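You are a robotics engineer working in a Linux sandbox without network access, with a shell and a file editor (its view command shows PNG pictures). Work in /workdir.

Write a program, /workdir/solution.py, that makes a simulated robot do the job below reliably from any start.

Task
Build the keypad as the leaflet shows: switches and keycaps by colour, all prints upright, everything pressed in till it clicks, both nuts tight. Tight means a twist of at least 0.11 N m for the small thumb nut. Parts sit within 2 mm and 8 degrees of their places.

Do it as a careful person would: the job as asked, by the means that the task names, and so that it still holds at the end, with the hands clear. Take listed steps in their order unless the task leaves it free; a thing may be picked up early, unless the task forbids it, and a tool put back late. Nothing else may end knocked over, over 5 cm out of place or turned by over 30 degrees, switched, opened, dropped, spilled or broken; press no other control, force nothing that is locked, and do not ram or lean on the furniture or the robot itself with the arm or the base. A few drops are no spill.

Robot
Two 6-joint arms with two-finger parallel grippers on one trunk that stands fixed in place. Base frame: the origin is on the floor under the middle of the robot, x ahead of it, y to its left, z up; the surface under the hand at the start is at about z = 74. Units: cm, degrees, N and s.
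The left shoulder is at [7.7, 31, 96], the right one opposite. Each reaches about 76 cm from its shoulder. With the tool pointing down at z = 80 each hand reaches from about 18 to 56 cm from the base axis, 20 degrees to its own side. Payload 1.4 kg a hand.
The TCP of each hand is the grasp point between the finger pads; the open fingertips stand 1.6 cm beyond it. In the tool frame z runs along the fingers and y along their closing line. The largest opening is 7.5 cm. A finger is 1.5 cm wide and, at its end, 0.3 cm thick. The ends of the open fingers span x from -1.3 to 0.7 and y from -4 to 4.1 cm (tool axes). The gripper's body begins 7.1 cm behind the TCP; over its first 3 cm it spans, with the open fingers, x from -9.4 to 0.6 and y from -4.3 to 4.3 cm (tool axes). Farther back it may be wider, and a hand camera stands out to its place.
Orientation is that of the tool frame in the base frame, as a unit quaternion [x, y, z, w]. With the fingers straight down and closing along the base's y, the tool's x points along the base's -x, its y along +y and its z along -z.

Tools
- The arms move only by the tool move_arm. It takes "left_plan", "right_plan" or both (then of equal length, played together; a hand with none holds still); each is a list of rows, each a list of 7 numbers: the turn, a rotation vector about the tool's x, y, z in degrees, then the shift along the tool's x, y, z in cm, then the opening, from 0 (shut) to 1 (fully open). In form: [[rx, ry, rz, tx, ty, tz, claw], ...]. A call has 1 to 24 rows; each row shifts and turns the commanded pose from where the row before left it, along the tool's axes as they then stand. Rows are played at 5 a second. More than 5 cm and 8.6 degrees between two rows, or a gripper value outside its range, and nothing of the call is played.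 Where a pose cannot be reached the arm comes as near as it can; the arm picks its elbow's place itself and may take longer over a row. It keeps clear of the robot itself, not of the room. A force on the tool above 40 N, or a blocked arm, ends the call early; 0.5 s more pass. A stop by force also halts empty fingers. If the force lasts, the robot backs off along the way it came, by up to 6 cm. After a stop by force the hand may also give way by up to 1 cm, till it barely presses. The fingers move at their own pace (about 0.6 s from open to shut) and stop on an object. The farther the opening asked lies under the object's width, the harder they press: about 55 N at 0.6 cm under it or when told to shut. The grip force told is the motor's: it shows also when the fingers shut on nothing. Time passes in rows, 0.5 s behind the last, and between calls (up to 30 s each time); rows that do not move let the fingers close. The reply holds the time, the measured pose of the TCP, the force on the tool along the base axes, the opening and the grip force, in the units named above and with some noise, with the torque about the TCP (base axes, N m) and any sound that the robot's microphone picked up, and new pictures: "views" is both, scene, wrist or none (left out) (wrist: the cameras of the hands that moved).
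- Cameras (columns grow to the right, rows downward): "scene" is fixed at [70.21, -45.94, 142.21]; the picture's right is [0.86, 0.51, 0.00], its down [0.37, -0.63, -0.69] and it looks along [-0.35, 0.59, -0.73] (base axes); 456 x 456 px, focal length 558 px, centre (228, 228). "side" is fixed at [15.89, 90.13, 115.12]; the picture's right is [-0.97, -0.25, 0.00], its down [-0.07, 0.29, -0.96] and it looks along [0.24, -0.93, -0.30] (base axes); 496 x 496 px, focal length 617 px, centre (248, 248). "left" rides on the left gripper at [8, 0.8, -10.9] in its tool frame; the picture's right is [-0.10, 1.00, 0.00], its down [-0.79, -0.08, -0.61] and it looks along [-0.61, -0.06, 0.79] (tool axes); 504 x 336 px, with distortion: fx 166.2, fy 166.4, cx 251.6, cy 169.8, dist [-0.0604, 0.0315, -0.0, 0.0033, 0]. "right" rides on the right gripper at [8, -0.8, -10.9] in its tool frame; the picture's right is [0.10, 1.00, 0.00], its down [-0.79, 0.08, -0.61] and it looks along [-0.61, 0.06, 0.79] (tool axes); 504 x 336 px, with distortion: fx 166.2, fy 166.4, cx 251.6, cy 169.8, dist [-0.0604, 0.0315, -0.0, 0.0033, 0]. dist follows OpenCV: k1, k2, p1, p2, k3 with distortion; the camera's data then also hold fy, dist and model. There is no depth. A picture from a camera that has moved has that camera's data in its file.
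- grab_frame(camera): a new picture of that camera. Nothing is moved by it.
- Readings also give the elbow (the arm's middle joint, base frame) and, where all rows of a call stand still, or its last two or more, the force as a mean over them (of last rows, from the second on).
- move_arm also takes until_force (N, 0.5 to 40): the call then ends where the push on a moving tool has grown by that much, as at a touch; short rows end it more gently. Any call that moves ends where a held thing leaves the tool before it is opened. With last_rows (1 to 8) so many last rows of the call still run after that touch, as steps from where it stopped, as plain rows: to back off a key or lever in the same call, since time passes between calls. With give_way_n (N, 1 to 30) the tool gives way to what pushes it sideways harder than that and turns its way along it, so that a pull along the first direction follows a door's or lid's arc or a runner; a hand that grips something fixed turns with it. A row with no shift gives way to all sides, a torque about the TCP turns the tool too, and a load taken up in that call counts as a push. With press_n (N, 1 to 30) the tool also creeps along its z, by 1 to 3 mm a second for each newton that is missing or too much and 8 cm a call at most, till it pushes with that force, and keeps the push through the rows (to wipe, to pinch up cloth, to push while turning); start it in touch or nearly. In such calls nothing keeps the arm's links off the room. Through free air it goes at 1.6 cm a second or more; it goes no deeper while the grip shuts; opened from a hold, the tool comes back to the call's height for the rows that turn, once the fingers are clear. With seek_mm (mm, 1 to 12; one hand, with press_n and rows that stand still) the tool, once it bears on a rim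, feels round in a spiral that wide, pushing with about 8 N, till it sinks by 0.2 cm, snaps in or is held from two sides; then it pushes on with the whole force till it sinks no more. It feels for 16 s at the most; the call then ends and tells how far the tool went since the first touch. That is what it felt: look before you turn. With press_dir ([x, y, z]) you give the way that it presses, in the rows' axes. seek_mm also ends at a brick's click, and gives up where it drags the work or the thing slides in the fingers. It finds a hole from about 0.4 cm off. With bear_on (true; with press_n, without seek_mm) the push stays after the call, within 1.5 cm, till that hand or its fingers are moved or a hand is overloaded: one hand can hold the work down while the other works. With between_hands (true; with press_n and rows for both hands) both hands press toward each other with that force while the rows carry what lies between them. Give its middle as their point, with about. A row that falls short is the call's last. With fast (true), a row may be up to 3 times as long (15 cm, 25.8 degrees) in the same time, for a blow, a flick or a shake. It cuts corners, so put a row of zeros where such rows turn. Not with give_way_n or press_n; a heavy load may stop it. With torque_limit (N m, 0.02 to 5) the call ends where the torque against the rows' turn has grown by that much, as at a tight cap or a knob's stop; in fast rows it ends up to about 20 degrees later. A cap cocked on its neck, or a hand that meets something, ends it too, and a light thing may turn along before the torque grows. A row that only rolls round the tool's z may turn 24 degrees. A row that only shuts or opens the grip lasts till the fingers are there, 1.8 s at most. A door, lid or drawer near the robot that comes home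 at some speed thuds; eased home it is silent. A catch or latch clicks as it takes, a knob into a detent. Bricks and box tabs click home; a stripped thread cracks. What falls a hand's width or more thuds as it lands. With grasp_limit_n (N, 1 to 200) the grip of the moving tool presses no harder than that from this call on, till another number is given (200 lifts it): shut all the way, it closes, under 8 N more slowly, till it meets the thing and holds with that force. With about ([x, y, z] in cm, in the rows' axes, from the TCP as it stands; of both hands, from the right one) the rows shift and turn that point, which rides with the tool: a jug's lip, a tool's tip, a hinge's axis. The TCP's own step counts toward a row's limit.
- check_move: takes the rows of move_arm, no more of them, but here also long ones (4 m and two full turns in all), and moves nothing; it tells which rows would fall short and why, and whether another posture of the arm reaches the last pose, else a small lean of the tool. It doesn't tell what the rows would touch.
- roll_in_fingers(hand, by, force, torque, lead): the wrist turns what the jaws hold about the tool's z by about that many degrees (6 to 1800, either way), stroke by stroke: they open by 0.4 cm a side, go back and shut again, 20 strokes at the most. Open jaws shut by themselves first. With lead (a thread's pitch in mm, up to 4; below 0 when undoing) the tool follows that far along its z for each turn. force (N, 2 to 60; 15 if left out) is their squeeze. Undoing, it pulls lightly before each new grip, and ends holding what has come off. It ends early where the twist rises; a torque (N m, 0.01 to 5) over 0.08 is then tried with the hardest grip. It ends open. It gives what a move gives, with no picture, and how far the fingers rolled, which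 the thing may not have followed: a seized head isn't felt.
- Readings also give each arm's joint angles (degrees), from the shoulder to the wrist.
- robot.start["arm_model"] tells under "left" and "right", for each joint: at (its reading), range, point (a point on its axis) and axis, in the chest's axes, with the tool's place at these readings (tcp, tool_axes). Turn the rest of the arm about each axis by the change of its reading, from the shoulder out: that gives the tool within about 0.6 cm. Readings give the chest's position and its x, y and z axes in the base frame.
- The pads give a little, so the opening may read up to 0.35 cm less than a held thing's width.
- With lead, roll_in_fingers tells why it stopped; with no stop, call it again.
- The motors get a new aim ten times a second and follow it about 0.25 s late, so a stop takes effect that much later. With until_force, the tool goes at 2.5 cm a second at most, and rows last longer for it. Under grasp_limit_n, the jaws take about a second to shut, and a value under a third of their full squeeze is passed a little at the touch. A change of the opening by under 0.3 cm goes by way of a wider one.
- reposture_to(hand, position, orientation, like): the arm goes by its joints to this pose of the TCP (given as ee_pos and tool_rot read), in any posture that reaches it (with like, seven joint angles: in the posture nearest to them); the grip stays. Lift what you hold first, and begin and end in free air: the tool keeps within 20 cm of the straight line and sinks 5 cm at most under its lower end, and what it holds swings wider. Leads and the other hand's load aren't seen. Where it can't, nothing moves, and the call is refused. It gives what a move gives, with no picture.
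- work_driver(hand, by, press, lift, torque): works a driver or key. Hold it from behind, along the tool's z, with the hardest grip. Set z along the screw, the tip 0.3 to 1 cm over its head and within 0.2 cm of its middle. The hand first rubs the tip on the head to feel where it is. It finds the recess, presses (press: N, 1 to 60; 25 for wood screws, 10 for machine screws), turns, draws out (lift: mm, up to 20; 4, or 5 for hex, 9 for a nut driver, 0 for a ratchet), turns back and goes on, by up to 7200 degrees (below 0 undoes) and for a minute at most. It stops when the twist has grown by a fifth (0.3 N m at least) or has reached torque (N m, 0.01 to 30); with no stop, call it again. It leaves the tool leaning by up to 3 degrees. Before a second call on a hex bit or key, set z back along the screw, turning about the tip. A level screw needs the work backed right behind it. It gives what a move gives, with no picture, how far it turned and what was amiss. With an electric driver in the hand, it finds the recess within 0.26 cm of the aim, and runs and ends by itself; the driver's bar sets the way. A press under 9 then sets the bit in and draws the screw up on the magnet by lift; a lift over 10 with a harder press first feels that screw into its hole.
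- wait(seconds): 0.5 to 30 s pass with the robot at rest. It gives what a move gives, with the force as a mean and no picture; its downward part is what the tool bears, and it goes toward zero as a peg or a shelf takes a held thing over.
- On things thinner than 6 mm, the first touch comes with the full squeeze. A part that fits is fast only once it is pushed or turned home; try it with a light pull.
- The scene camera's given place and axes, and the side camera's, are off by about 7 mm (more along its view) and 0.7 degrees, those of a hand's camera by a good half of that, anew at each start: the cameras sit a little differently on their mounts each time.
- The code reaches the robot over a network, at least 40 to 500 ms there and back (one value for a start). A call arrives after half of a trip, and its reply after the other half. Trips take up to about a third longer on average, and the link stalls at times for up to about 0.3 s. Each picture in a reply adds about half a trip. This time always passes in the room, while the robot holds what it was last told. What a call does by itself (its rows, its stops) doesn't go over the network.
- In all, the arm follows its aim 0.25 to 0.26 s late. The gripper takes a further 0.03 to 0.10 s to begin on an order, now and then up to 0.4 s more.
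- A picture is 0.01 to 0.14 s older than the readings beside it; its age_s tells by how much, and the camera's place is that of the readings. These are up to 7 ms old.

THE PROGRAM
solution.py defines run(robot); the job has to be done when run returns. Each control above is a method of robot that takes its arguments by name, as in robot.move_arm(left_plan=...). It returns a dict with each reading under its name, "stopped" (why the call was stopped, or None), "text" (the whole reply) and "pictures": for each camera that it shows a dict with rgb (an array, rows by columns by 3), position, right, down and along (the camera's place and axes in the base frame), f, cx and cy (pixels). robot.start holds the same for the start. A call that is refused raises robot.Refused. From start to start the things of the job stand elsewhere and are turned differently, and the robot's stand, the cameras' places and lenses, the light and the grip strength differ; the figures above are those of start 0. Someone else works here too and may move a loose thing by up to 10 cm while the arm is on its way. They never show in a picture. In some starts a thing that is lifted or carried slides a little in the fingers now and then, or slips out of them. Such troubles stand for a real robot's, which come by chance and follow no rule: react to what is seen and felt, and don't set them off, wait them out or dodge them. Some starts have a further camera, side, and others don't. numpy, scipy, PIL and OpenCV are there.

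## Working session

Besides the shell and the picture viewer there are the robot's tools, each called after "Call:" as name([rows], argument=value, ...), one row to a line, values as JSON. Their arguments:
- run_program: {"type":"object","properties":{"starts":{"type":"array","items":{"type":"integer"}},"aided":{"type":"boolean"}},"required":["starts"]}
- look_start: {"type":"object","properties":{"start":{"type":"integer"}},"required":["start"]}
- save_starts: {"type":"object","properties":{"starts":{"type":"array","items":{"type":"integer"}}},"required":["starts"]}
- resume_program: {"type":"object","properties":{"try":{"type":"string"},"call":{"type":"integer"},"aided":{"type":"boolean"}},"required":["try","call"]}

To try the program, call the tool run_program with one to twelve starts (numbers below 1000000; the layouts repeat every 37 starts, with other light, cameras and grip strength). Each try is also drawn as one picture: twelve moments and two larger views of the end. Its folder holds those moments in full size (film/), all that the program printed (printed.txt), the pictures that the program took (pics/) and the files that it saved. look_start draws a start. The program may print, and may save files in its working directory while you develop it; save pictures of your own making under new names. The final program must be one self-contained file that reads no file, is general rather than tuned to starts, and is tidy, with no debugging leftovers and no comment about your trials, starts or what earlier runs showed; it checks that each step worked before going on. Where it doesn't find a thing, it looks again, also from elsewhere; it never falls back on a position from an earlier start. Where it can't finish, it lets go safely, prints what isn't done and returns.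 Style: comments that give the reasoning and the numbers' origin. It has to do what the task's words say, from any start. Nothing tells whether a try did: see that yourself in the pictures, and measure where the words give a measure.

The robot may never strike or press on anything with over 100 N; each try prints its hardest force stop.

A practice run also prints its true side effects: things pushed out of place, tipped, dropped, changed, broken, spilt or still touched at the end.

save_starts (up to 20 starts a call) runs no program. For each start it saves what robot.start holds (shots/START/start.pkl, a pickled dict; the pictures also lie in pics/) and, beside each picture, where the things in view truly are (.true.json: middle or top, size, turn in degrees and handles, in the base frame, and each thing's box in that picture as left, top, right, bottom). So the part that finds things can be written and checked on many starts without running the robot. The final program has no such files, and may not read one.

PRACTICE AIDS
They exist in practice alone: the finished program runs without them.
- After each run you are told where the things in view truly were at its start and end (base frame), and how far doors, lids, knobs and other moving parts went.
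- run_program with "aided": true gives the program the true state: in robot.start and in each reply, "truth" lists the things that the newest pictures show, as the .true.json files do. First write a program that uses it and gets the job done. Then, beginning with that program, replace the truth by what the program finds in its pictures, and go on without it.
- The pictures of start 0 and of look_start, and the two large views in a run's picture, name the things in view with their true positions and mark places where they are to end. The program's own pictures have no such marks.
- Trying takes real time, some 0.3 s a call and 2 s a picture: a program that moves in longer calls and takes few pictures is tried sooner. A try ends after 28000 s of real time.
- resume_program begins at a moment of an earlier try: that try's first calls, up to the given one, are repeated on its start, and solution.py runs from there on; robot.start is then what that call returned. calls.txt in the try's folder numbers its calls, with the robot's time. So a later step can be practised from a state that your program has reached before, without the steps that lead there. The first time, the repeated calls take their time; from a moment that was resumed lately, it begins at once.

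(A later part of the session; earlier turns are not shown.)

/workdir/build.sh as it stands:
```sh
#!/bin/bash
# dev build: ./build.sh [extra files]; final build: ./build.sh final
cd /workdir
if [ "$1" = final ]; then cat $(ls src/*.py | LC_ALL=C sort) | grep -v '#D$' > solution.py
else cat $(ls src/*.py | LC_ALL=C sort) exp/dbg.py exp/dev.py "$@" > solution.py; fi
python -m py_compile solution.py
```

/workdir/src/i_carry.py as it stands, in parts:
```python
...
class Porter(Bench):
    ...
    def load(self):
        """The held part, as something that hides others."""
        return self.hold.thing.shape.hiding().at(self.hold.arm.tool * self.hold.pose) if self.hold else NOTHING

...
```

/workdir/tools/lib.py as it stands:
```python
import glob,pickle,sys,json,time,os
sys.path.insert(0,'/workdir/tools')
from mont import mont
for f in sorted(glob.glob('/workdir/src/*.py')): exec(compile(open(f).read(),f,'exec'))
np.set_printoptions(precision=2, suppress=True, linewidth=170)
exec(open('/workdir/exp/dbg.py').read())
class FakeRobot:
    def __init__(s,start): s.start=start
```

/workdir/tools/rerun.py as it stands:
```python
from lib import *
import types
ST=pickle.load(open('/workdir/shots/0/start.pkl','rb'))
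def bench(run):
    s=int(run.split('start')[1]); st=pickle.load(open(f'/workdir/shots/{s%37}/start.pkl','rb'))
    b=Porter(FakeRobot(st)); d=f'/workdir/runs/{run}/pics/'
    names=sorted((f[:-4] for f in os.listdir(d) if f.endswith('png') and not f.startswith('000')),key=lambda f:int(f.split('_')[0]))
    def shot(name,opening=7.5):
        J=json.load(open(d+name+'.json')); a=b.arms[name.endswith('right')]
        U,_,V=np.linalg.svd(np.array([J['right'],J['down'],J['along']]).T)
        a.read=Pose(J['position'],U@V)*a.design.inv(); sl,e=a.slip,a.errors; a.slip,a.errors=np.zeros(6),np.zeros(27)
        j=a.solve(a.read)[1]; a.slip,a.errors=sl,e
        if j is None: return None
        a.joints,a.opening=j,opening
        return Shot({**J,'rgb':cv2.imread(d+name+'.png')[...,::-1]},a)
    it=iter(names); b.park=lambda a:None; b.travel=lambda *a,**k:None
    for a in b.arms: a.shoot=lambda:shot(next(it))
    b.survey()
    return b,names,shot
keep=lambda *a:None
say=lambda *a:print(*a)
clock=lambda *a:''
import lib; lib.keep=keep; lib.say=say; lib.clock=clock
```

View /workdir/runs/040_start462731/film.png

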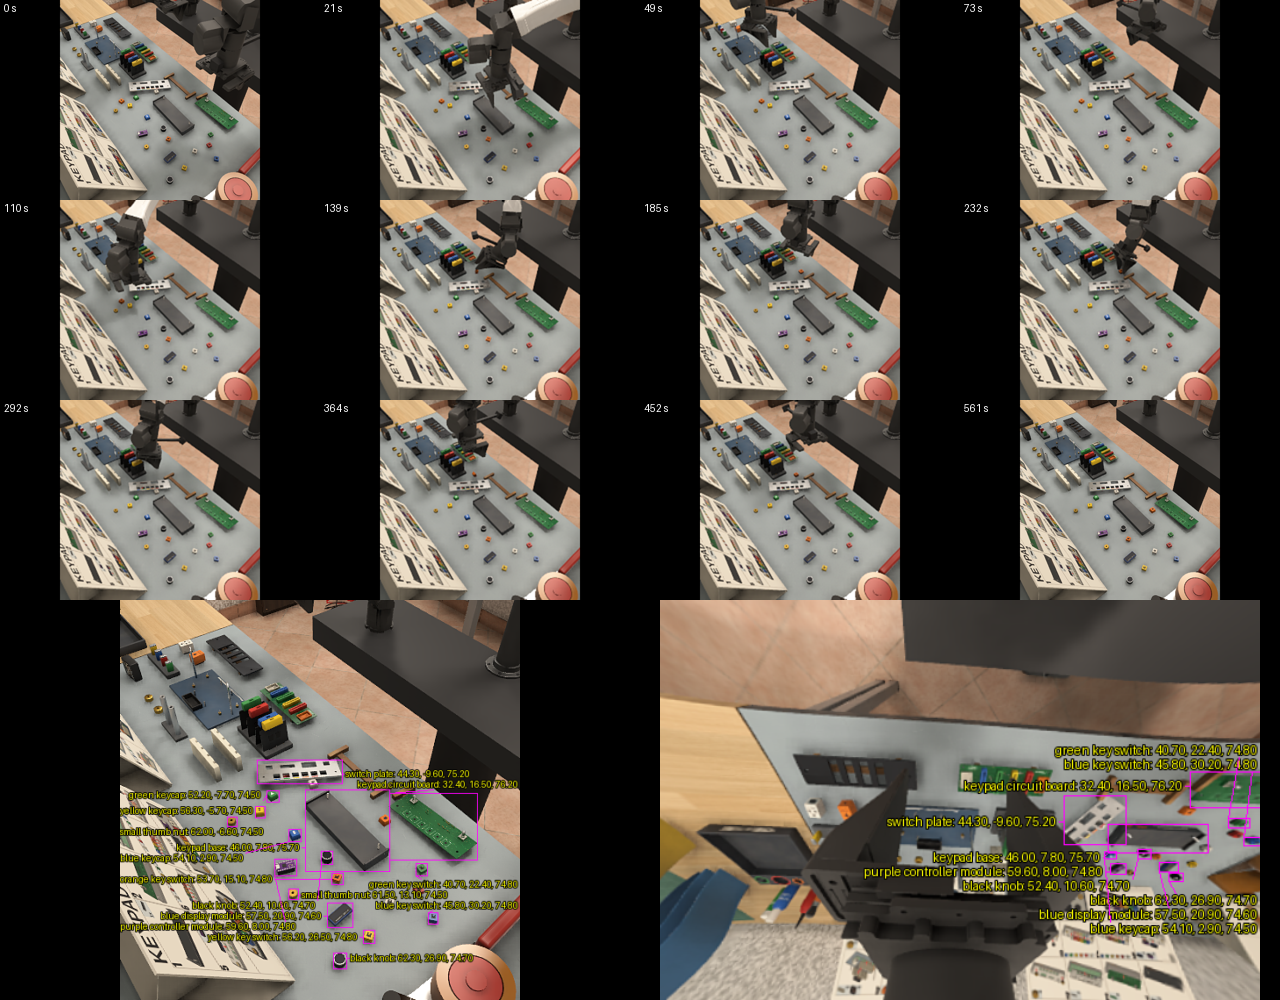

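View /workdir/runs/040_start505855/film.png

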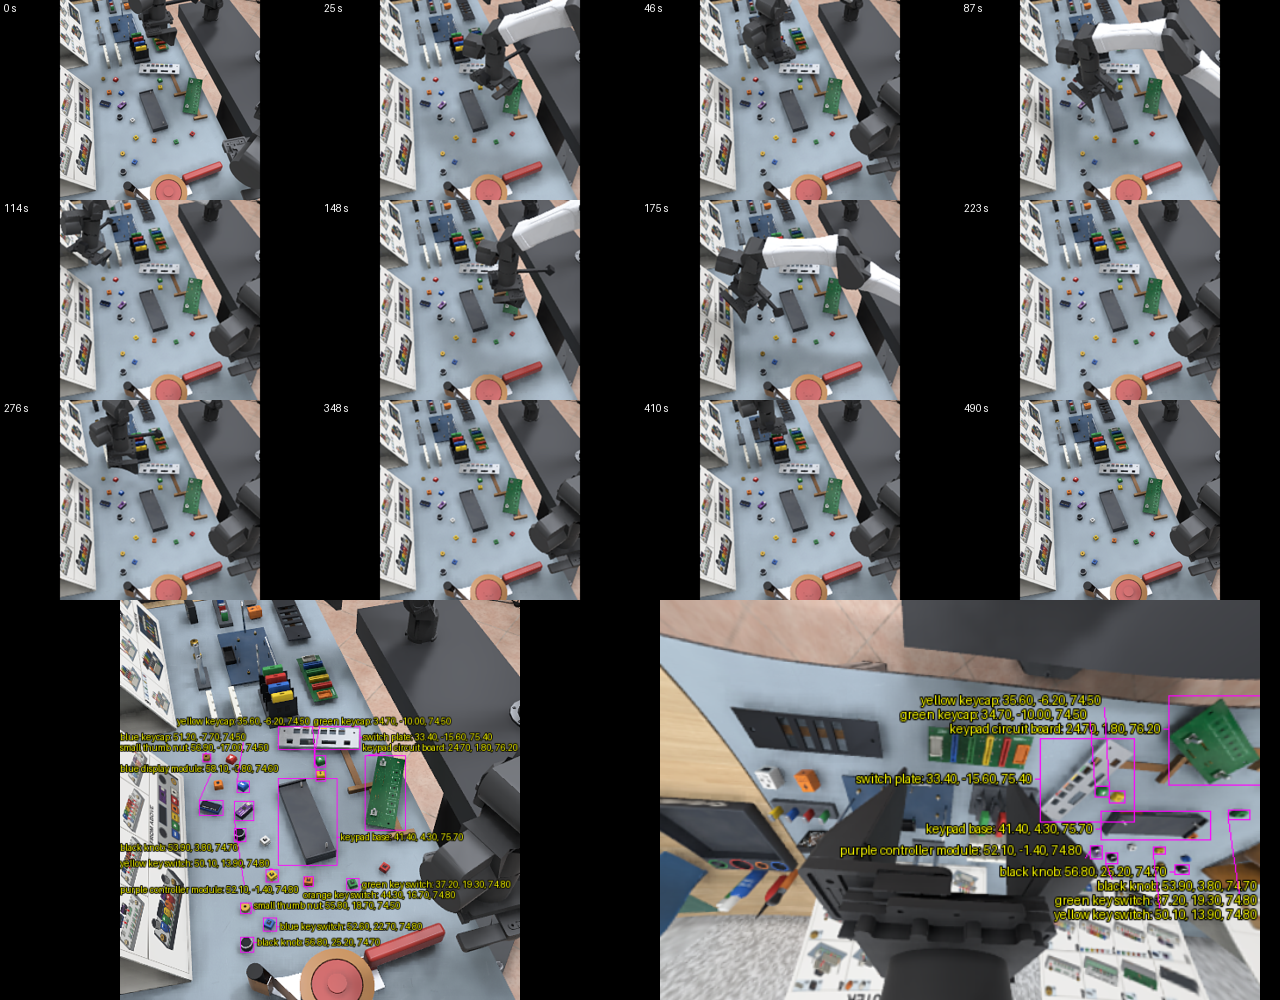

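```bash
cd /workdir && for s in 783610 296868 65488; do echo == $s; grep -v "adopt\|refit" runs/040_start$s/log.txt | cut -c1-200 | tail -n 50; done; cat src/fab_stray.py; sed -n 205,275p src/h_bench.py
```

```text
== 783610
  missing [('nut', 'brass')]
  identify orange cap -> orange cap 1.11 votes [2.46 2.7  2.45 2.86]
  leads [-0.08 -0.08 -0.11]
  stray! orange cap 0.95 [49.83 -13.78 74.00 yaw -6.7 tilt 0.0] [n 45 t 94 real 132 cpu 21 loose 0]
  right orange cap cost 5.17 right 180 0.25 39 -32 tilt 180.00 -> 109.00
  lowered 0 [ 0.08 -0.28  0.12] [0.17 0.12 0.15]
  lowered 1 [ 0.11 -0.29  0.01] [0.07 0.09 0.05]
  grip 1.67 off [-0.09  0.1   0.  ] F [-0.4 -0.8  0.7]
  set down [45.80 -10.21 75.02 yaw -60.9 tilt 70.3] [n 62 t 119 real 162 cpu 24 loose 0]
  stray! orange cap 0.92 [45.57 -9.93 74.86 yaw -149.0 tilt 91.3] [n 74 t 136 real 183 cpu 26 loose 0]
TRUE []
  right orange cap cost 4.82 right 180 0.25 -32 39 tilt 88.66 -> 17.66
  lowered 0 [-0.01 -0.07  0.1 ] [ 0.02 -0.03  0.03]
  grip 1.69 off [-0.02  0.   -0.04] F [-1.4 -0.1  0.8]
  set down [45.80 -14.70 74.32 yaw 179.6 tilt 70.1] [n 86 t 155 real 211 cpu 28 loose 0]
TRUE []
  search cap orange [ 45.8  -14.7   74.48] 0
  identify orange cap -> orange cap 0.97 votes [1.18 1.1  1.18 1.1 ]
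  stray! orange cap 0.91 [45.19 -14.74 75.05 yaw 89.4 tilt 176.0] [n 110 t 187 real 250 cpu 31 loose 0]
  right orange cap cost 5.17 right 0 0.25 39 -32 tilt 176.00 -> 105.01
  lowered 0 [-0.06 -0.05  0.2 ] [ 0.09  0.05 -0.04]
  grip 1.69 off [-0.04  0.05  0.09] F [0.1 0.2 1.4]
  set down [45.98 -11.87 74.75 yaw 118.5 tilt 70.1] [n 124 t 208 real 281 cpu 34 loose 0]
  TROUBLE the orange cap had fallen [n 127 t 212 real 285 cpu 35 loose 0]
  search cap orange [ 45.98 -11.87  74.62] 0
  stray? orange cap 0.95 [45.36 -10.99 74.93 yaw 29.1 tilt 103.5]
  stray! orange cap 0.93 [45.29 -11.02 74.99 yaw 29.4 tilt 103.3] [n 143 t 235 real 311 cpu 38 loose 0]
  right orange cap cost 10.13 right 0 0.25 -32 39 tilt 103.26 -> 32.26
  lowered 0 [-0.12 -0.12  0.02] [-0.01 -0.16 -0.07]
  grip 1.69 off [-0.16 -0.08 -0.01] F [1.  0.6 1.2]
  set down [46.00 -14.69 74.55 yaw -0.1 tilt 70.2] [n 155 t 254 real 336 cpu 40 loose 0]
  TROUBLE the orange cap had fallen [n 158 t 258 real 340 cpu 40 loose 0]
  search cap orange [ 46.   -14.69  74.64] 0
  identify orange cap -> orange cap 1.10 votes [1.75 1.98 1.78 2.22]
  leads [-0.11 -0.08 -0.06]
  stray! orange cap 0.96 [45.09 -14.77 74.00 yaw 0.8 tilt 0.0] [n 177 t 284 real 364 cpu 44 loose 0]
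TRUE []
== 296868
  missing [('switch', 'white')]
  identify white cap -> white cap 1.13 votes [2.67 1.77 3.75 1.73]
  leads [-0.26 -0.2  -0.43]
  stray! white cap 0.71 [22.13 -6.51 74.00 yaw 35.5 tilt 0.0] [n 45 t 96 real 109 cpu 18 loose 0]
  right white cap cost 6.31 left 270 0.25 39 -32 tilt 180.00 -> 109.00
  lowered 0 [-0.13  0.04 -0.16] [ 0.08 -0.11 -0.06]
  grip 1.68 off [0.03 0.14 0.05] F [-1.1  0.3  1.8]
  set down [34.14 15.26 74.35 yaw 179.9 tilt 70.0] [n 60 t 125 real 145 cpu 21 loose 0]
  stray! white cap 0.59 [34.42 15.91 75.06 yaw 177.7 tilt 106.6] [n 72 t 142 real 166 cpu 23 loose 0]
TRUE []
  right white cap cost 2.70 right 0 0.25 39 -32 tilt 73.36 -> 2.44
  lowered 0 [-0.25  0.01 -0.02] [-0.    0.11 -0.  ]
  grip 1.72 off [-0.07  0.    0.07] F [-0.7 -0.9  0.7]
  set down [43.85 -16.40 74.16 yaw 90.3 tilt 70.2] [n 86 t 167 real 198 cpu 24 loose 0]
TRUE []
  search cap white [ 43.85 -16.4   74.35] 0
  identify white cap -> white switch 0.80 votes [0.52 0.67 0.56 0.5 ]
  NOT THERE white cap [44.52 -15.14 74.00 yaw -2.0 tilt 0.0] {'plate': (0.94, 357), 'board': (0.87, 156), 'base': (0.82, 168)}
  stray? white cap 0.60 [58.28 -35.28 77.83 yaw 162.3 tilt 131.5]
  stray! white cap 0.07 [57.83 -35.88 78.20 yaw 96.3 tilt 92.0] [n 110 t 202 real 242 cpu 30 loose 0]
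  search cap white [34.43 16.45 73.87] 0
  !! 112 ['stopped in row 1 (right hand): the arm was blocked; the commanded pose is now the measured one']
  stray? white cap 0.25 [40.76 -6.29 76.44 yaw -7.5 tilt 4.4]
  search cap white [28.4  8. ] 0
  stray? white cap 0.41 [29.69 -11.04 73.95 yaw 30.4 tilt 7.8]
  stray! white cap 0.35 [29.36 -10.04 74.73 yaw -4.7 tilt 105.6] [n 137 t 245 real 288 cpu 35 loose 0]
  search cap white [46.4  8. ] 0
  identify white cap -> white cap 0.90 votes [0.17 0.25 0.17 0.19]
  stray! white cap 0.63 [44.12 -15.17 75.09 yaw -0.9 tilt 168.0] [n 157 t 280 real 319 cpu 39 loose 0]
  right white cap cost 9.47 left 90 0.25 39 -32 tilt 168.00 -> 109.18
  lowered 0 [-0.35 -0.28  0.  ] [ 0.06 -0.09  0.07]
  grip 1.71 off [-0.13  0.07 -0.  ] F [-1.3  0.2  0. ]
  set down [49.16 22.10 75.83 yaw 0.1 tilt 69.5] [n 171 t 306 real 347 cpu 42 loose 0]
  HIGH
  TROUBLE the white cap had fallen [n 175 t 312 real 353 cpu 42 loose 0]
  search cap white [49.16 22.1  74.69] 0
  identify white cap -> white cap 0.88 votes [1.11 1.91 1.11 2.25]
  leads [-0.17 -0.06 -0.14]
  stray! white cap 0.60 [49.24 24.86 74.00 yaw 90.3 tilt 0.0] [n 194 t 340 real 382 cpu 46 loose 0]
TRUE []
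== 65488
  missing [('cap', 'yellow')]
  identify green cap -> green cap 0.98 votes [0.51 0.39 0.51 0.64]
  leads [-0.13 -0.12 -0.1 ]
  stray! green cap 0.72 [53.35 -11.74 74.00 yaw 60.9 tilt 0.0] [n 45 t 100 real 133 cpu 21 loose 0]
  right green cap cost 13.44 right 90 0.25 39 -32 tilt 179.99 -> 109.00
  lowered 0 [0.2  0.14 0.11] [-0.07  0.04 -0.14]
  grip 0.00 off [ 0.16 -0.    0.06] F [ 0.1 -0.2  1.6]


# ---------------------------------------------------------------- finding a part that has fallen

def cast(shape, eye, rays):
    """Where rays from the eye first meet a shape: the distance, the body's number and the face's normal."""
    depth, body, normal = np.full(len(rays), 99.0), np.full(len(rays), -1), np.zeros(rays.shape)
    for k, (normals, offsets, _) in enumerate(shape.bodies):
        pace = rays @ normals.T
        at = (offsets - normals @ eye) / np.where(abs(pace) < 1e-9, 1e-9, pace)
        enter = np.where(pace < 0, at, 0)
        hit = enter.max(1) < np.minimum(np.where(pace > 0, at, 99).min(1), depth)
        depth[hit], body[hit], normal[hit] = enter[hit].max(1), k, normals[enter[hit].argmax(1)]
    return depth, body, normal


class Cutout:
    """The bit of a picture round a place, explained as a sum of layers that have one colour each:
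    the table, the known things' bodies, and perhaps the faces, the print and the socket of a part."""

    # Two differences of colours, and the brightness, which counts less as shadows change it.
    CHANNELS = np.array([[0.7, -0.7, 0], [0.4, 0.4, -0.8], [0.12, 0.12, 0.12]]).T

    def __init__(self, shot, middle, radius, known):
        half = int(shot.focal[0] * radius / norm(middle - shot.pose.p)) + 2
        pixels = np.round(shot.project(middle)) + np.moveaxis(np.mgrid[-half:half + 1, -half:half + 1], 0, -1)
        self.clear, self.eye, self.rays = shot.clear(pixels), shot.pose.p, shot.rays(pixels)
        self.colours = sample(shot.colours, pixels)[self.clear] @ self.CHANNELS
        self.depth, body, _ = cast(known, self.eye, self.rays)
        self.layers = body[:, None] == np.unique(body)
        self.without = self.misfit(self.layers)

    def misfit(self, layers):
        layers = ndimage.gaussian_filter(layers.reshape(*self.clear.shape, -1).astype(float), (0.8, 0.8, 0))[self.clear]
        return 1e-6 + np.sum((self.colours - layers @ np.linalg.lstsq(layers, self.colours, rcond=1e-3)[0]) ** 2)

    def gain(self, thing, pose):
        """How much of what the known things leave unexplained is explained by a part at a pose (0 to 1)."""
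        eye, rays = pose.inv()(self.eye), self.rays @ pose.R
        depth, body, normal = cast(thing.shape, eye, rays)
        seen, points = depth < self.depth, eye + rays * depth[:, None]
        cells = np.clip(np.round(points[:, :2] / FACE_STEP), -50, 50).astype(int) + 50
        printed = (normal[:, 2] > 0.99) * (drawn_face(thing, 50, 50)[cells[:, 1], cells[:, 0]] - np.mean(PAINT[thing.colour]))
        socket = (thing.kind in ('cap', 'knob')) & (normal[:, 2] < -0.99) & (abs(points[:, :2]).max(1) < 0.27)
        own = np.c_[body == 0, body > 0, normal, printed, socket] * seen[:, None]
        return 1 - self.misfit(np.c_[self.layers * ~seen[:, None], own]) / self.without


def fit_stray(shots, thing, foot, known):
    """(score, pose) of a part that lies on some side or other, with its lowest point about at `foot`."""
    corners = thing.shape.corners()
    steep = [shot for shot in shots if unit(shot.pose.p - foot)[2] > 0.6 and shot.clear(shot.project(foot + 0.7 * UP), 8)]
    views = best_views(steep, Pose(foot), thing.shape, 3)
    cutouts = [Cutout(shot, foot + 0.7 * UP, 1.3 + corners[:, 0].max(), known) for shot in views]
    found, on_table = [(0.0, None)], foot[2] < TABLE + 1
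    for tilt, yaw in product((0, 45, 90, 135, 180), range(0, 360, 30)):
        if tilt % 180 or yaw < (SYMMETRY[thing.kind] or 1):
            R = about_z(yaw) @ about_x(tilt)
            low, high = (corners @ R.T).min(0), (corners @ R.T).max(0)
            guess = Pose(foot - [*(low + high)[:2] / 2, low[2]], R)
            fit = Fit(views, thing.shape, guess, [0.12, 0.12, 0.2, 0.4, 0.4, 0.1 if on_table else 0.4], 6)
            on_edge = 30 < fit.pose.tilt < 70 or 115 < fit.pose.tilt < 150      # a cap on the table rests on a face
            if fit.in_view > 0.6 and not (on_edge and on_table and thing.kind == 'cap'):
                gain = np.mean([cutout.gain(thing, fit.pose) for cutout in cutouts])
                found.append((gain * fit.share ** 0.5 - tilt / 9000, fit.pose))       # if in doubt, it is upright
    return max(found, key=lambda f: f[0])


def turned_over(shots, cap, pose, known):
    """The pose of a cap that seems to stand, turned over if it lies on its back. The two outlines differ by
    less than the cameras' places are known, so each picture is fitted by itself. The back then scores
    about 0.04 more than the print if it is up, and 0.1 less if not."""
    guesses, leads = [pose * Pose([0, 0, 1.07], about_x(180)), *[pose * Pose(R=about_z(90 * k)) for k in range(4)]], []
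    for shot in shots:
        if shot.clear(shot.project(pose.p + UP), 8):
            cutout = Cutout(shot, pose.p + 0.7 * UP, 2.2, known)
            fits = [Fit([shot], cap.shape, guess, [0.01, 0.01, 0.2, 0.4, 0.4, 0.05], 4.5) for guess in guesses]
            back, *prints = [cutout.gain(cap, fit.pose) * fit.share ** 0.5 for fit in fits]
            leads.append(back - max(prints))
    say('  leads', np.round(leads, 2))  #D
    return guesses[0] if leads and np.median(leads) > -0.02 else pose


def find_stray(shots, thing, known, terrain):
    """(score, pose) of what looks most like a part that lies anyhow on the table, the plate or the keys.
    Switches and modules are black below."""
    paints, best = [thing.colour] + ['black'] * (thing.kind in ('switch', *WINDOWS)), (0.0, None)
    for height in (0, 2.4, 3.3):
        tint = tints(top_view(shots, TABLE + height + 0.7))
        own = sum(likeness(tint, paint) for paint in paints)
        for _, cell in peaks(ring_mean(own, 0, 0.7) - ring_mean(own, 1.5, 2.1), 0.12, 2.0, 12):
            foot = np.r_[CORNER + CELL * np.array(cell), TABLE + height]
            ground = 10 - min(10, cast(known, foot + (10 - height) * UP, -UP[None])[0][0])
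            if abs(ground - height) < 1 and terrain.vacant[terrain.cells(circle(*foot, 0.3))].mean() > 0.7:
                best = max(best, fit_stray(shots, thing, foot, known), key=lambda f: f[0])
    return best
            shaded = thing.sure and thing.colour == 'white'     # in the hand's shadow it is like none of the paints
            shown = score > least and (score < 0.6 or found.kind == thing.kind and (shaded or found.colour == thing.colour))
            thing.doubtful = score < 0.75
        if not shown:
            say('  NOT THERE', thing.name, ps(thing.pose), shot.long)  #D
            self.world.drop(thing)
            self.clues.insert(0, thing.pose.p)
            self.decoys.append((thing.name, thing.pose.p))
            self.review([shot])
        thing.sure = shown or thing.sure and thing in self.world.things
        return thing in self.world.things and shown

    def search(self, place, roll=0):
        """Look at a place from two sides, for all that is missing. Returns the pictures."""
        shots = [self.view(place, roll + aside, CRUISE + 3)[0] for aside in (-35, 35)]
        self.review(shots)
        return shots

    def scenery(self, but=None):
        return joined(t.shape.hiding().at(t.pose) for t in self.world.things if t is not but)

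    def examine(self, thing, foot):
        """See from near how a part lies at a place. Returns it as a stray, if it is there at all:
        a real one scores about 0.85 on the table and 0.55 among the keys."""
        shots = [self.view(foot, roll, TABLE + 5.5)[0] for roll in (-60, 0, 60)]
        known = self.scenery(but=thing)
        score, pose = fit_stray(shots, thing, foot, known)
        if thing.kind == 'cap' and pose and pose.tilt < 30 and pose.p[2] < TABLE + 0.5:
            pose = turned_over(shots, thing, standing(*pose.p[:2], pose.yaw), known)
        say('  stray!', thing.name, float(score), pose and ps(pose), clock(self))  #D
        return Stray(thing.kind, thing.colour, pose) if score > 0.45 else None

    def spot_stray(self, kind, colour, shots):
        """Look in some pictures for a part that has fallen, and examine what they suggest."""
        thing = Thing(kind, Pose(), colour)
        score, pose = find_stray(shots, thing, self.scenery(), self.terrain)
        say('  stray?', thing.name, float(score), pose and ps(pose))  #D
        return self.examine(thing, Stray(kind, colour, pose).pose.p) if score > 0.35 else None
```

```bash
cd /workdir && sed -n 90,345p src/i_carry.py
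```

```text
        if self.hold:
            self.hold = None
            self.lose(hold.thing, arm.tool.p, hold.thing.pose.p)

    def lose(self, thing, *places):
        """List a part as missing, with the places where to look first."""
        self.wanted.append((thing.kind, thing.colour))
        self.dropped.add(thing.name)
        self.clues[:0] = places

    def put_back(self, thing, pose):
        """List a part among those that lie about again. How a stray has come to rest has to be seen."""
        if isinstance(thing, Stray):
            return self.lose(thing, pose.p)
        thing.pose, thing.votes, thing.failures = pose, np.roll(thing.votes, -np.argmax(thing.votes)), []
        if thing.kind == 'cap' and thing.name in self.dropped:
            thing.sure = False      # it may be on its back, which is worth another look before each try
        self.wanted.append((thing.kind, thing.colour))
        self.world.add(thing)

    def lower(self, arm, goal):
        """Bring the fingers down to a pose. Friction holds the joints back, so the miss is taken out step by
        step. It would take a centimetre of command to turn them round, so from too low they come anew."""
        offset = np.zeros(6)
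        for k in range(5):
            start = arm.chain.forward(arm.reach(goal))[0].nudged(offset)
            arm.follow(between(arm.aim, start.raised(1.5), 2) + [start.raised(0.6)])
            for gain in (0.8, 0.7, 0.7, 0.7, 0.7):
                miss = goal.minus(arm.tool)
                if gain < 0.8 and miss[5] > -0.08 - 0.02 * k:
                    break
                if miss[5] < -0.3 and arm.force[2] > 13:        # friction alone shows as 8 N at most
                    raise Trouble('a finger stands on something')
                arm.shift(miss * [1, 1, 1, 1, 1, gain], pace=1)
            miss = goal.minus(arm.tool)
            say('  lowered', k, np.degrees(miss[:3]), miss[3:])  #D
            if miss[5] < -0.5:
                raise Trouble('a finger stands on something')
            if miss[5] < 0.1 + 0.03 * k and norm(miss[3:5]) < 0.22 + 0.04 * k:
                return
            offset += (arm.aim.minus(start) + 0.5 * miss) * [1, 1, 1, 1, 1, 0] + np.eye(6)[5] * max(0, miss[5])
        raise Trouble('the fingers do not come to their place')

    def make_room(self, thing):
        """See that a hand can get at a small part. Tall things near it seem bigger than they are, till they
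        have been seen from all sides. If it still lies too close among them, it is pushed out."""
        if Planner(self, thing).cramp() < CRAMPED:
            return
        place = thing.pose.p
        outward = unit((place - min((arm.shoulder for arm in self.arms), key=lambda p: norm(p - place))) * [1, 1, 0])
        views = [self.view(place + far * outward, roll, thing=thing) for far, roll in ((12, 0), (4, -90), (4, 90))]
        if not self.confirm(thing, *max(views, key=lambda view: view[1])):
            raise Trouble(f'the {thing.name} is not where it was')
        planner = Planner(self, thing)
        cramp, place = planner.cramp(), thing.pose.p
        say('  CRAMPED', thing.name, float(cramp), clock(self))  #D
        way = cramp > CRAMPED and planner.shove(cramp - 3)
        if way:
            grasp, start, shift = way
            self.travel(grasp.arm, grasp.at(start).raised(HOVER), grasp.width)
            self.look(grasp.arm, thing)
            self.lower(grasp.arm, grasp.at(start.moved(thing.pose.p - place)))
            grasp.arm.shift(shift, pace=0.5)
            grasp.arm.rise(HOVER)
            self.world.drop(thing)
            self.clues.insert(0, place + 0.8 * shift)
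            raise Trouble(f'the {thing.name} lay too close among other things')

    def pick(self, thing, grasp):
        arm, planned = grasp.arm, thing.upright
        thing.failures.append(grasp.key)
        self.travel(arm, grasp.at(planned).raised(HOVER), grasp.opening)
        shot, shown = self.look(arm, thing)
        if thing.kind not in LONG_PARTS and face_match(shot, thing, thing.pose) is None:    # a finger hides its top
            say('  second look', grasp.at(thing.upright).p - arm.tool.p)  #D
            arm.shift(grasp.at(thing.upright).raised(HOVER + 1.5).p - arm.tool.p)
            shot, shown = self.look(arm, thing)
        if not (grasp.blind(planned) or self.confirm(thing, shot, shown)):
            raise Trouble(f'the {thing.name} is not where it was')
        if norm(thing.upright.minus(planned)[:3]) > 0.5:
            thing.failures.pop()
            raise Trouble(f'the print of the {thing.name} points another way')
        goal = grasp.at(thing.upright)
        on_table = goal(hand_points(grasp.opening))[:, 2].min() < TABLE + 0.1
        self.lower(arm, goal.raised(0.3 * on_table))
        if on_table:        # the lower finger of tipped jaws leaves the table as they close, so they close in two steps
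            arm.press(goal.p[2], 3)
            arm.grip(grasp.width + 0.5)
            arm.press(goal.p[2], 3)
        self.close_on(thing, grasp, thing.upright)
        arm.move(goal.raised(HOVER), pace=1.5)
        if grasp.blind(planned):
            self.travel(arm, goal.moved([9, 0, 5]), load=self.hold.corners)
        self.check_hold(self.look(arm, load=self.load)[0])
        if thing.kind in LONG_PARTS:
            self.covered.append(thing.pose.p)   # it may have lain on other parts
        thing.failures.pop()

    def close_on(self, thing, grasp, pose):
        """Shut the jaws on a part at a pose. They centre it and line it up with their pads."""
        seen, usual = grasp.arm.tool.inv() * pose, grasp.tool.inv()
        hold = Hold(grasp, thing, Pose([seen.p[0], usual.p[1], seen.p[2]], usual.R))
        hold.arm.grip(0, grasp_limit_n=200)
        say('  grip', hold.arm.opening, 'off', seen.p - usual.p, 'F', hold.arm.force)  #D
        if not hold.firm:
            hold.arm.grip(grasp.opening)
            thing.sure = False
            raise Trouble(f'the jaws did not close on the {thing.name} as they should')
        self.hold = hold
        self.world.drop(thing)
        self.wanted.remove((thing.kind, thing.colour))

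    @property
    def load(self):
        """The held part, as something that hides others."""
        return self.hold.thing.shape.hiding().at(self.hold.arm.tool * self.hold.pose) if self.hold else NOTHING

    def check_hold(self, shot):
        """Measure the held part in a picture that has the bare table behind it."""
        hold = self.hold
        fit = hold.fit(shot, 0.25 * np.arange(-3, 4)) if hold.firm else None
        shown = fit and fit.share > 0.42
        if shown:
            hold.pose = fit.pose
        if not shown or np.degrees(norm(hold.pose.minus(hold.grasp.tool.inv())[:3])) > 12:
            raise Trouble(f'the {hold.thing.name} has slipped')

    def carry(self, pose):
        """Take the held part to a pose."""
        self.travel(self.hold.arm, pose * self.hold.pose.inv(), load=self.hold.corners)
        if not self.hold.firm:
            raise Trouble(f'the {self.hold.thing.name} has slipped')

    def let_go(self):
        """Most of the push is taken off first, lest the hand spring away. A little stays, as a catch holds little pull.
        A brush of the rising fingers tips a cap off its stem, so for that they open as far as the modules allow."""
        arm = self.hold.arm
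        arm.push(-1.5 * UP)
        note(arm, 'eased')  #D
        arm.grip(self.hold.grasp.width + (1.7 if self.hold.thing.kind == 'cap' else RELEASE))
        note(arm, 'opened')  #D
        self.hold = None
        arm.rise(HOVER)
        note(arm, 'risen')  #D

    def set_down(self, pose):
        hold, arm = self.hold, self.hold.arm
        goal = pose * hold.pose.inv()
        if not arm.solve(goal.raised(HOVER))[0]:
            goal = hold.grasp.at(pose)      # the table will turn a part that hangs askew back
        self.travel(arm, goal.raised(HOVER), load=hold.corners)
        arm.move(goal.raised(0.5), pace=1.5)
        arm.press(goal.p[2], 2.5)
        left = arm.tool * hold.pose
        say('  set down', ps(left), clock(self))  #D
        if arm.tool.p[2] > goal.p[2] + 0.8:     # the hand rests on something, which the opening fingers would rake
            say('  HIGH')  #D
            arm.rise(0.6)
        self.let_go()
        self.put_back(hold.thing, standing(*left.p[:2], left.yaw, (left if hold.thing.kind in LONG_PARTS else pose).p[2]))

    def right(self, stray):
        """Pick up a part that has fallen, and set it down on the table more nearly upright."""
        grasp, pose = Planner(self, stray).righting(self.fumbles)
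        arm, goal = grasp.arm, grasp.at(stray.pose)
        self.fumbles.append((arm, grasp.lean))
        self.clues.insert(0, stray.pose.p)
        self.travel(arm, goal.raised(HOVER), grasp.opening)
        self.look(arm, load=stray.shape.hiding().at(stray.pose))
        self.lower(arm, goal)
        self.close_on(stray, grasp, stray.pose)
        self.fumbles.clear()
        arm.rise(HOVER)
        self.set_down(pose)

    def verify(self, thing):
        """Look at a thing that is in doubt. A switch or a knob on its side can pass for one that stands,
        and so can a cap on its back, whose socket is much like a print."""
        if not self.confirm(thing, *self.view(thing.pose.p, thing=thing)):
            return False
        cap = thing.kind == 'cap'
        suspect = thing.name in self.dropped if cap else thing.doubtful and thing.kind in ('switch', 'knob')
        stray = suspect and self.examine(thing, thing.pose.p)
        if stray and stray.lie.tilt > 60 and (cap or stray.lie.tilt < 125):
            self.world.drop(thing)
            self.right(stray)
            raise Trouble(f'the {stray.name} had fallen')
        return True

    def forget_twin(self, kind, colour):
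        """From afar a switch and the cap of its colour can pass for each other. So while one of them
        is missing, the other has to be found anew, unless it is beyond doubt."""
        for thing in list(self.world.things):
            if {thing.kind, kind} == {'switch', 'cap'} and thing.colour == colour and not thing.sure \
                    and (kind, colour) in self.missing():
                self.world.drop(thing)
                self.clues.insert(0, thing.pose.p)

    def find(self, kind, colour, near):
        """A thing of this kind, the nearest to a point. If none is known, look where things were last seen,
        then over the whole table, and once more from other sides. A part that has fallen is set upright."""
        grid = [np.array([self.terrain.edge + x, y * side]) for side, ys in ((1, (8, 26)), (-1, (26, 8)))
                for y in ys for x in (10, 28, 42)[::1 if y == 8 else -1]]
        self.forget_twin(kind, colour)
        shots, likely = [], self.clues[:2] + self.covered
        for place, roll in [*product(likely + grid, [0]), *product(grid, [50]), (None, 0)]:
            for _ in range(4):
                known = [t for t in self.world.things if t.kind == kind and (t is self.pad or t.colour == colour)]
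                thing = min(known, key=lambda t: norm(t.pose.p - near) + 50 * (not t.sure), default=None)
                if thing and (thing.sure or self.verify(thing)):
                    return thing
            stray = shots and kind not in LONG_PARTS and self.spot_stray(kind, colour, shots)
            if stray:
                self.right(stray)
                raise Trouble(f'the {stray.name} had fallen')
            if place is not None:
                say('  search', kind, colour, place, roll)  #D
                self.forget_twin(kind, colour)
                shots = self.search(place, roll)
        raise Failure(f'the {colour} {kind} is nowhere to be seen')

    def take_back(self, thing, pose):
        """A part that was let go at a pose on the keypad is not fast there: bring it back to the table."""
        self.lose(thing, pose.p)
        part = thing.kind, thing.colour
        missing = self.missing().count(part)
        shots = self.search(pose.p)
        if self.missing().count(part) == missing:
            self.right(self.spot_stray(*part, shots) or Stray(*part, pose))

    def look_at_pad(self, arm):
        shot, shown = self.look(arm, self.pad, self.load)
        say('  pad', ps(self.pad.pose), shot.long.get('base'), 'slip', np.degrees(shot.slip[:3]), shot.slip[3:], clock(self))  #D
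        if not shown:
            self.pad.sure = False
            raise Trouble('the keypad is not where it was')
        return shot

    def hover(self, grasp, seat):
        """Bring open jaws over a seat on the keypad, and look. Returns where that seat is."""
        self.travel(grasp.arm, grasp.at(self.pad.pose * seat).raised(HOVER), grasp.opening)
        self.look_at_pad(grasp.arm)
        return self.pad.pose * seat
```

```bash
cd /workdir && ls runs/040_start462731/ runs/040_start462731/pics | tail -40 && grep -n "grab_frame\|wrist" runs/040_start462731/calls.txt | sed -n 1,5p && ls -t /tmp/*.py tools/*.py exp/*.py | head -8
```

```text
209_right.json
209_right.png
226_right.json
226_right.png
229_right.json
229_right.png
232_right.json
232_right.png
235_right.json
235_right.png
239_right.json
239_right.png
243_right.json
243_right.png
264_right.json
264_right.png
268_right.json
268_right.png
271_right.json
271_right.png
274_right.json
274_right.png
277_right.json
277_right.png
281_right.json
281_right.png
287_left.json
287_left.png
315_left.json
315_left.png
318_left.json
318_left.png
321_left.json
321_left.png
324_left.json
324_left.png
327_left.json
327_left.png
332_left.json
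332_left.png
/tmp/dev_plain.py
exp/scn_back.py
/tmp/e6.py
/tmp/t8.py
/tmp/t7.py
/tmp/t6.py
/tmp/t5.py
tools/rerun.py
```

```bash
cd /workdir && f=$(grep -l "turned_over\|examine" /tmp/*.py tools/*.py exp/*.py 2>/dev/null | xargs ls -t | head -3); for x in $f; do echo "=== $x"; head -50 $x | cut -c1-240; done
```

```text
=== /tmp/dev_plain.py
"""Builds the keypad in the leaflet's order: board, plate, two thumb nuts, two modules, six switches,
six keycaps with their prints upright, and two knobs.

The arms' readings are some millimetres and degrees off, while the holes have a millimetre of play. So:
- The hand cameras survey the table first. That finds the parts and calibrates the arms,
  and every later picture refines both (Map).
- A part is looked at before it is picked up and again in the jaws. It is then tapped about on the rim
  of its hole till it drops in (Tapper), and pressed till it clicks.
- Clicks and pops are counted by their sound, so a catch that lets go is noticed and pressed home again.
- A part that has been moved, has slipped or has fallen over is sought, set upright and taken anew.

Units: cm, degrees, N and s, in the base frame unless told otherwise.
"""
import copy
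import re
from collections import namedtuple
from contextlib import contextmanager, suppress
from itertools import groupby, product

import cv2
import numpy as np
from scipy import fft, ndimage
from scipy.linalg import block_diag
from scipy.spatial.transform import Rotation

TABLE = 74.0            # height of the table top, from the task
UP = np.array([0.0, 0.0, 1.0])


class Trouble(Exception):
    """A step did not work out, but may be tried again."""


class Failure(Exception):
    """The job cannot be finished."""


# ---------------------------------------------------------------- poses

def turn(vector):
    """Rotation matrix of a rotation vector (radians)."""
    return cv2.Rodrigues(np.asarray(vector, float))[0]


def turn_vector(R):
    return Rotation.from_matrix(R).as_rotvec()


def about_x(degrees):
    return turn([np.radians(degrees), 0, 0])
=== exp/scn_back.py
LIMIT=760
def tell(job,name):
    T=job.arms[0].robot.truth or []; r=[(t['name'],t['centre'],t['tilt']) for t in T if name in t['name']]; say('TRUE',r); print('  true',r)
def invert(s): return Stray(s.kind,s.colour,s.pose*s.lie*Pose([0,0,1.07],about_x(180)))
def get(job,kind,colour):
    for _ in range(6):
        with job.trying():
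            t=job.find(kind,colour,job.pad.pose.p); print('found',t.name,t.pose.p.round(1),clock(job)); return t
def build(job):
    job.survey(); print('missing',job.missing(),[t.name for t in job.world.things if not t.sure])
    if START==505855:
        get(job,'switch','white'); get(job,'cap','white')
    colour={505855:'yellow',462731:'orange',783610:'orange',65488:'green',296868:'white'}[START]
    t=get(job,'cap',colour); job.dropped.add(t.name); job.verify(t); print('upright cap passed')
    job.world.drop(t); job.right(invert(Stray('cap',colour,t.pose)))
    s=job.examine(Thing('cap',Pose(),colour),np.r_[job.clues[0][:2],TABLE]) or job.spot_stray('cap',colour,job.search(job.clues[0]))
    print('after first turn',s and round(s.lie.tilt)); tell(job,colour+' keycap')
    if s and 60<s.lie.tilt<125: job.right(invert(s))
    job.view(job.clues[0]); tell(job,colour+' keycap')
    t=get(job,'cap',colour); job.view(t.pose.p); tell(job,colour+' keycap')
Job.build=build
wrap_up=lambda job:dump(job)
=== /tmp/e6.py
import sys; sys.path.insert(0,'tools')
from ed import *
sub('src/fab_stray.py','''def find_stray(shots, thing, known, terrain):''','''def turned_over(shots, cap, pose, known):
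    """The pose of a cap that seems to stand, turned over if it lies on its back. The two outlines differ by
    less than the cameras' places are known, so each picture is fitted by itself. The back then scores
    about 0.04 more than the print if it is up, and 0.1 less if not."""
    guesses, leads = [pose * Pose([0, 0, 1.07], about_x(180)), *[pose * Pose(R=about_z(90 * k)) for k in range(4)]], []
    for shot in shots:
        if shot.clear(shot.project(pose.p + UP), 8):
            cutout = Cutout(shot, pose.p + 0.7 * UP, 2.2, known)
            fits = [Fit([shot], cap.shape, guess, [0.01, 0.01, 0.2, 0.4, 0.4, 0.05], 4.5) for guess in guesses]
            back, *prints = [cutout.gain(cap, fit.pose) * fit.share ** 0.5 for fit in fits]
            leads.append(back - max(prints))
    say('  leads', np.round(leads, 2))  #D
    return guesses[0] if leads and np.median(leads) > -0.02 else pose


def find_stray(shots, thing, known, terrain):''')
sub('src/h_bench.py','''        score, pose = fit_stray(shots, thing, foot, self.scenery(but=thing))
''','''        known = self.scenery(but=thing)
        score, pose = fit_stray(shots, thing, foot, known)
        if thing.kind == 'cap' and pose and pose.tilt < 30 and pose.p[2] < TABLE + 0.5:
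            pose = turned_over(shots, thing, standing(*pose.p[:2], pose.yaw), known)
''')
sub('src/i_carry.py','''        self.wanted.append((thing.kind, thing.colour))
        self.world.add(thing)
''','''        if thing.kind == 'cap' and thing.name in self.dropped:
            thing.sure = False      # it may be on its back, which is worth another look before each try
        self.wanted.append((thing.kind, thing.colour))
        self.world.add(thing)
''')
sub('src/i_carry.py','''    def find(self, kind, colour, near):''','''    def forget_twin(self, kind, colour):
        """From afar a switch and the cap of its colour can pass for each other. So while one of them
        is missing, the other has to be found anew, unless it is beyond doubt."""
        for thing in list(self.world.things):
            if {thing.kind, kind} == {'switch', 'cap'} and thing.colour == colour and not thing.sure \\
                    and (kind, colour) in self.missing():
                self.world.drop(thing)
                self.clues.insert(0, thing.pose.p)

    def find(self, kind, colour, near):''')
sub('src/i_carry.py','''        shots, likely = [], self.clues''','''        self.forget_twin(kind, colour)
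        shots, likely = [], self.clues''')
sub('src/i_carry.py','''                shots = self.search(place, roll)
''','''                self.forget_twin(kind, colour)
                shots = self.search(place, roll)
''')
```

```bash
cd /workdir && cat /tmp/t8.py | cut -c1-260; echo ----; cat /tmp/t7.py | cut -c1-260; python - <<'E'
from PIL import Image
import json,numpy as np
d='runs/040_start462731/pics/'
names=['264_right','268_right','271_right','274_right','277_right','281_right']
W=Image.new('RGB',(6*240,240))
for i,n in enumerate(names):
    im=Image.open(d+n+'.png').convert('RGB'); a=np.asarray(im).astype(float)
    j=json.load(open(d+n+'.json'))
    p=np.array([38.6,-13.1,74.8])-np.array(j['position']); x=p@np.array(j['right'])/(p@np.array(j['along'])); y=p@np.array(j['down'])/(p@np.array(j['along']))
    u,v=j['cx']+j['f']*x,j['cy']+j['f']*y
    W.paste(im.crop((int(u-40),int(v-40),int(u+40),int(v+40))).resize((240,240),Image.LANCZOS),(240*i,0))
W.save('/tmp/fp.png')
E
```

```text
import sys; sys.path.insert(0,'/workdir/tools')
from rerun import *
import lib
from replay import load,restore,things_of
def lead(shot,thing,known):
    p=thing.pose.p
    cut=Cutout(shot,p+0.7*UP,2.2,known)
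    flipped=thing.pose*Pose([0,0,1.07],about_x(180))
    out=[]
    for pose in (thing.upright,flipped):
        best=0
        for turn_ in ((0,90,180,270) if pose is not flipped else (0,)):
            f=Fit([shot],thing.shape,pose*Pose(R=about_z(turn_)),[0.01,0.01,0.2,0.4,0.4,0.05],4.5)
            best=max(best,cut.gain(thing,f.pose)*f.share**0.5)
        out.append(best)
    return round(float(out[1]-out[0]),2)
lib.say=lambda *a:None
b,names,shot=bench('039_start462731')
for t in list(b.world.things):
    if t is not b.pad: b.world.drop(t)
S=[shot(n) for n in ('1087_left','1091_left')]
F=find_small(S,[('cap','orange')],b.world.things); t=F[0][1]; b.world.add(t); b.world.drop(b.pad)
K=b.pad.shape.hiding().at(b.pad.pose)
r=[]
for n,o in [('1087_left',7.5),('1091_left',7.5),('1094_left',7.5),('1097_left',7.5),('1100_left',7.5),('1103_left',7.5),('1107_left',3.2)]:
    S=[shot(n,o)]; b.update(S); r.append(lead(S[0],t,K))
print('orange back',r)
D,arms=load('038_start1037'); r=[]
for S in D['shots']:
    if S['n']>1058 and not S['hold']:
        T=things_of(S)
        for t in T:
            if t.name=='white cap':
                sh=restore(S,arms)[1]
                if norm(sh.pose.p-t.pose.p)<25 and sh.clear(sh.project(t.pose.p+UP),8): r.append((S['n'],lead(sh,t,joined(o.shape.hiding().at(o.pose) for o in T if o is not t))))
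print('white back',r)
res={}
for run in ['038_start10%d'%k for k in (38,39,40,41,42,44,45,47,48)]:
    D,arms=load(run)
    for S in D['shots'][14:]:
        rp=np.array(S['read'][0]); T=things_of(S)
        if S['hold'] or rp[2]>84: continue
        for t in T:
            if t.kind=='cap' and norm(t.pose.p[:2]-rp[:2])<6:
                sh=restore(S,arms)[1]
                if sh.clear(sh.project(t.pose.p+UP),8): res.setdefault(t.colour,[]).append(lead(sh,t,joined(o.shape.hiding().at(o.pose) for o in T if o is not t)))
for k,v in res.items(): print(k,len(v),sorted(v)[::-1][:8],np.median(v))
----
import sys; sys.path.insert(0,'/workdir/tools')
from rerun import *
import lib
from replay import load,restore,things_of
def scores(shots,colour,p):
    out=[]
    t=Thing('cap',Pose(),colour)
    fit=max((Fit(shots,t.shape,Pose(p,about_z(y)),[1e-3,1e-3,0.3,0.4,0.4,0.03],4.5) for y in (0,30,60)),key=lambda f:f.count)
    t.pose=standing(*fit.pose.p[:2],fit.pose.yaw)
    def m(poses): return max(np.mean([x for s in shots for x in [face_match(s,t,q)] if x is not None] or [0]) for q in poses)
    a=m(t.turns()); keep=PRINTS[colour]; PRINTS[colour]=(square(0,0.5)[:,:2],'black'); c=m([t.pose]); PRINTS[colour]=keep
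    return round(a,2),round(c,2)
lib.say=lambda *a:None
b,names,shot=bench('039_start462731')
for t in list(b.world.things):
    if t is not b.pad: b.world.drop(t)
S=[shot(n) for n in ('1087_left','1091_left')]
F=find_small(S,[('cap','orange')],b.world.things); print([(round(s,2),t.name,t.pose.p) for s,t in F]); t=F[0][1]; b.world.add(t); b.world.drop(b.pad)
print('pair',scores(S,'orange',t.pose.p))
for grp in (['1094_left'],['1097_left','1100_left','1103_left'],['1097_left'],['1100_left'],['1103_left']):
    S=[shot(n) for n in grp]; b.update(S); sc,pose=fit_stray(S,t,t.pose.p,b.pad.shape.hiding().at(b.pad.pose))
    print(grp,scores(S,'orange',t.pose.p),'stray',round(sc,2),pose and round(pose.tilt),identify(S,t.pose.p)[0])
S=[shot('1107_left',3.2)]; b.update(S); print('hover',scores(S,'orange',t.pose.p),identify(S,t.pose.p)[0])
D,arms=load('038_start1037')
for lo,hi,p in ((1349,1355,[43.3,19.5,74.]),(1066,1066,[42.97,-13.99,74]),(1089,1089,[42.85,-16.22,74.]),(1057,1060,[42.97,-13.99,74])):
    print('white back',scores([restore(S,arms)[1] for S in D['shots'] if lo<=S['n']<=hi],'white',np.array(p)))
res={}
for run in ['038_start10%d'%k for k in (38,39,40,41,42,44,45,47,48)]:
    D,arms=load(run)
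    for S in D['shots'][14:]:
        rp=np.array(S['read'][0])
        if S['hold'] or rp[2]>80: continue
        for t in things_of(S):
            if t.kind=='cap' and norm(t.pose.p[:2]-rp[:2])<2: res.setdefault(t.colour,[]).append(tuple(map(float,scores([restore(S,arms)[1]],t.colour,t.pose.p))))
for k,v in res.items(): print(k,sorted(v,key=lambda x:x[0]-x[1])[:7],len(v))
```

View /tmp/fp.png

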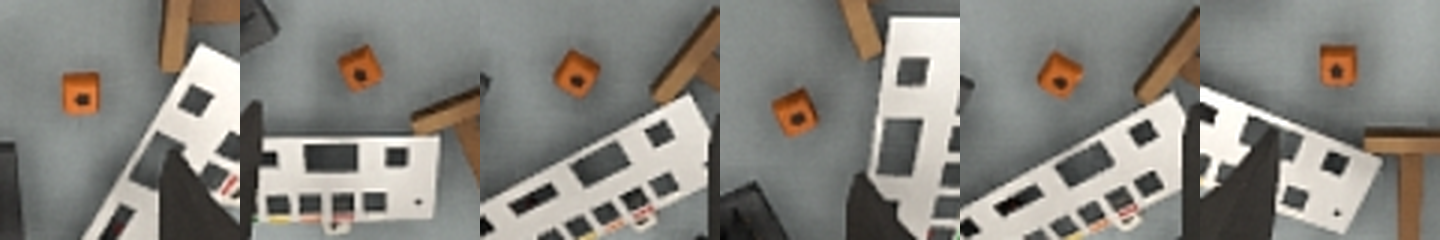

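```bash
cd /workdir && ./build.sh && sed '/^res={}/,$d' /tmp/t8.py > /tmp/t9.py && timeout 100 python /tmp/t9.py; ./build.sh final
```

```text
orange back [-0.01, 0.06, 0.04, 0.0, -0.12, 0.05, 0.12]
white back [(1066, 0.27), (1084, 0.05), (1089, 0.04), (1186, 0.02), (1287, 0.23), (1305, 0.34), (1318, 0.31), (1336, 0.01), (1340, 0.06)]
```

```bash
cd /workdir && ./build.sh && cp solution.py /tmp/dev_plain.py && sed -e 's/^for k,v in res.items().*/for k,v in res.items(): v=np.array(v); print(k,len(v),"median",np.median(v),"share>-0.02",(v>-0.02).mean().round(2),"share>0.02",(v>0.02).mean().round(2))/' /tmp/t8.py > /tmp/t10.py && timeout 150 python /tmp/t10.py; ./build.sh final; grep -n "def trying" -A28 solution.py
```

```text
orange back [-0.01, 0.06, 0.04, 0.0, -0.12, 0.05, 0.12]
white back [(1066, 0.27), (1084, 0.05), (1089, 0.04), (1186, 0.02), (1287, 0.23), (1305, 0.34), (1318, 0.31), (1336, 0.01), (1340, 0.06)]
orange 28 median -0.12 share>-0.02 0.07 share>0.02 0.04
yellow 26 median -0.095 share>-0.02 0.08 share>0.02 0.0
blue 18 median -0.125 share>-0.02 0.0 share>0.02 0.0
green 18 median -0.095 share>-0.02 0.0 share>0.02 0.0
red 23 median -0.11 share>-0.02 0.0 share>0.02 0.0
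white 15 median -0.14 share>-0.02 0.0 share>0.02 0.0
1876:    def trying(self):
1877-        """Whatever goes wrong within is cleared up, so that it can be tried again."""
1878-        if max(arm.reply['time_s'] for arm in self.arms) > PATIENCE:
1879-            raise Failure('too much has gone wrong')
1880-        try:
1881-            yield
1882-        except Trouble as trouble:
1883-            print(f'Trying again: {trouble}.')
1884-            self.trouble = trouble
1885-            self.free_hand()
1886-            self.find('base', None, self.pad.pose.p)
1887-
1888-    def free_hand(self):
1889-        """Get the hand into free air, and put back on the table what it still holds."""
1890-        arm, hold = self.busy, self.hold
1891-        if arm and arm.tool.p[2] < CRUISE - 3:
1892-            if not hold and not arm.claw and arm.opening > 0.3:
1893-                arm.grip(arm.opening + RELEASE)
1894-            arm.shift([0, 0, HOVER], pace=1)
1895-        for _ in range(3):
1896-            if self.hold and arm.opening > 0.3:
1897-                with suppress(Trouble):
1898-                    self.set_down(Planner(self, hold.thing).spot(hold.grasp) or hold.thing.upright)
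1899-        if self.hold:
1900-            self.hold = None
1901-            self.lose(hold.thing, arm.tool.p, hold.thing.pose.p)
1902-
1903-    def lose(self, thing, *places):
1904-        """List a part as missing, with the places where to look first."""
```

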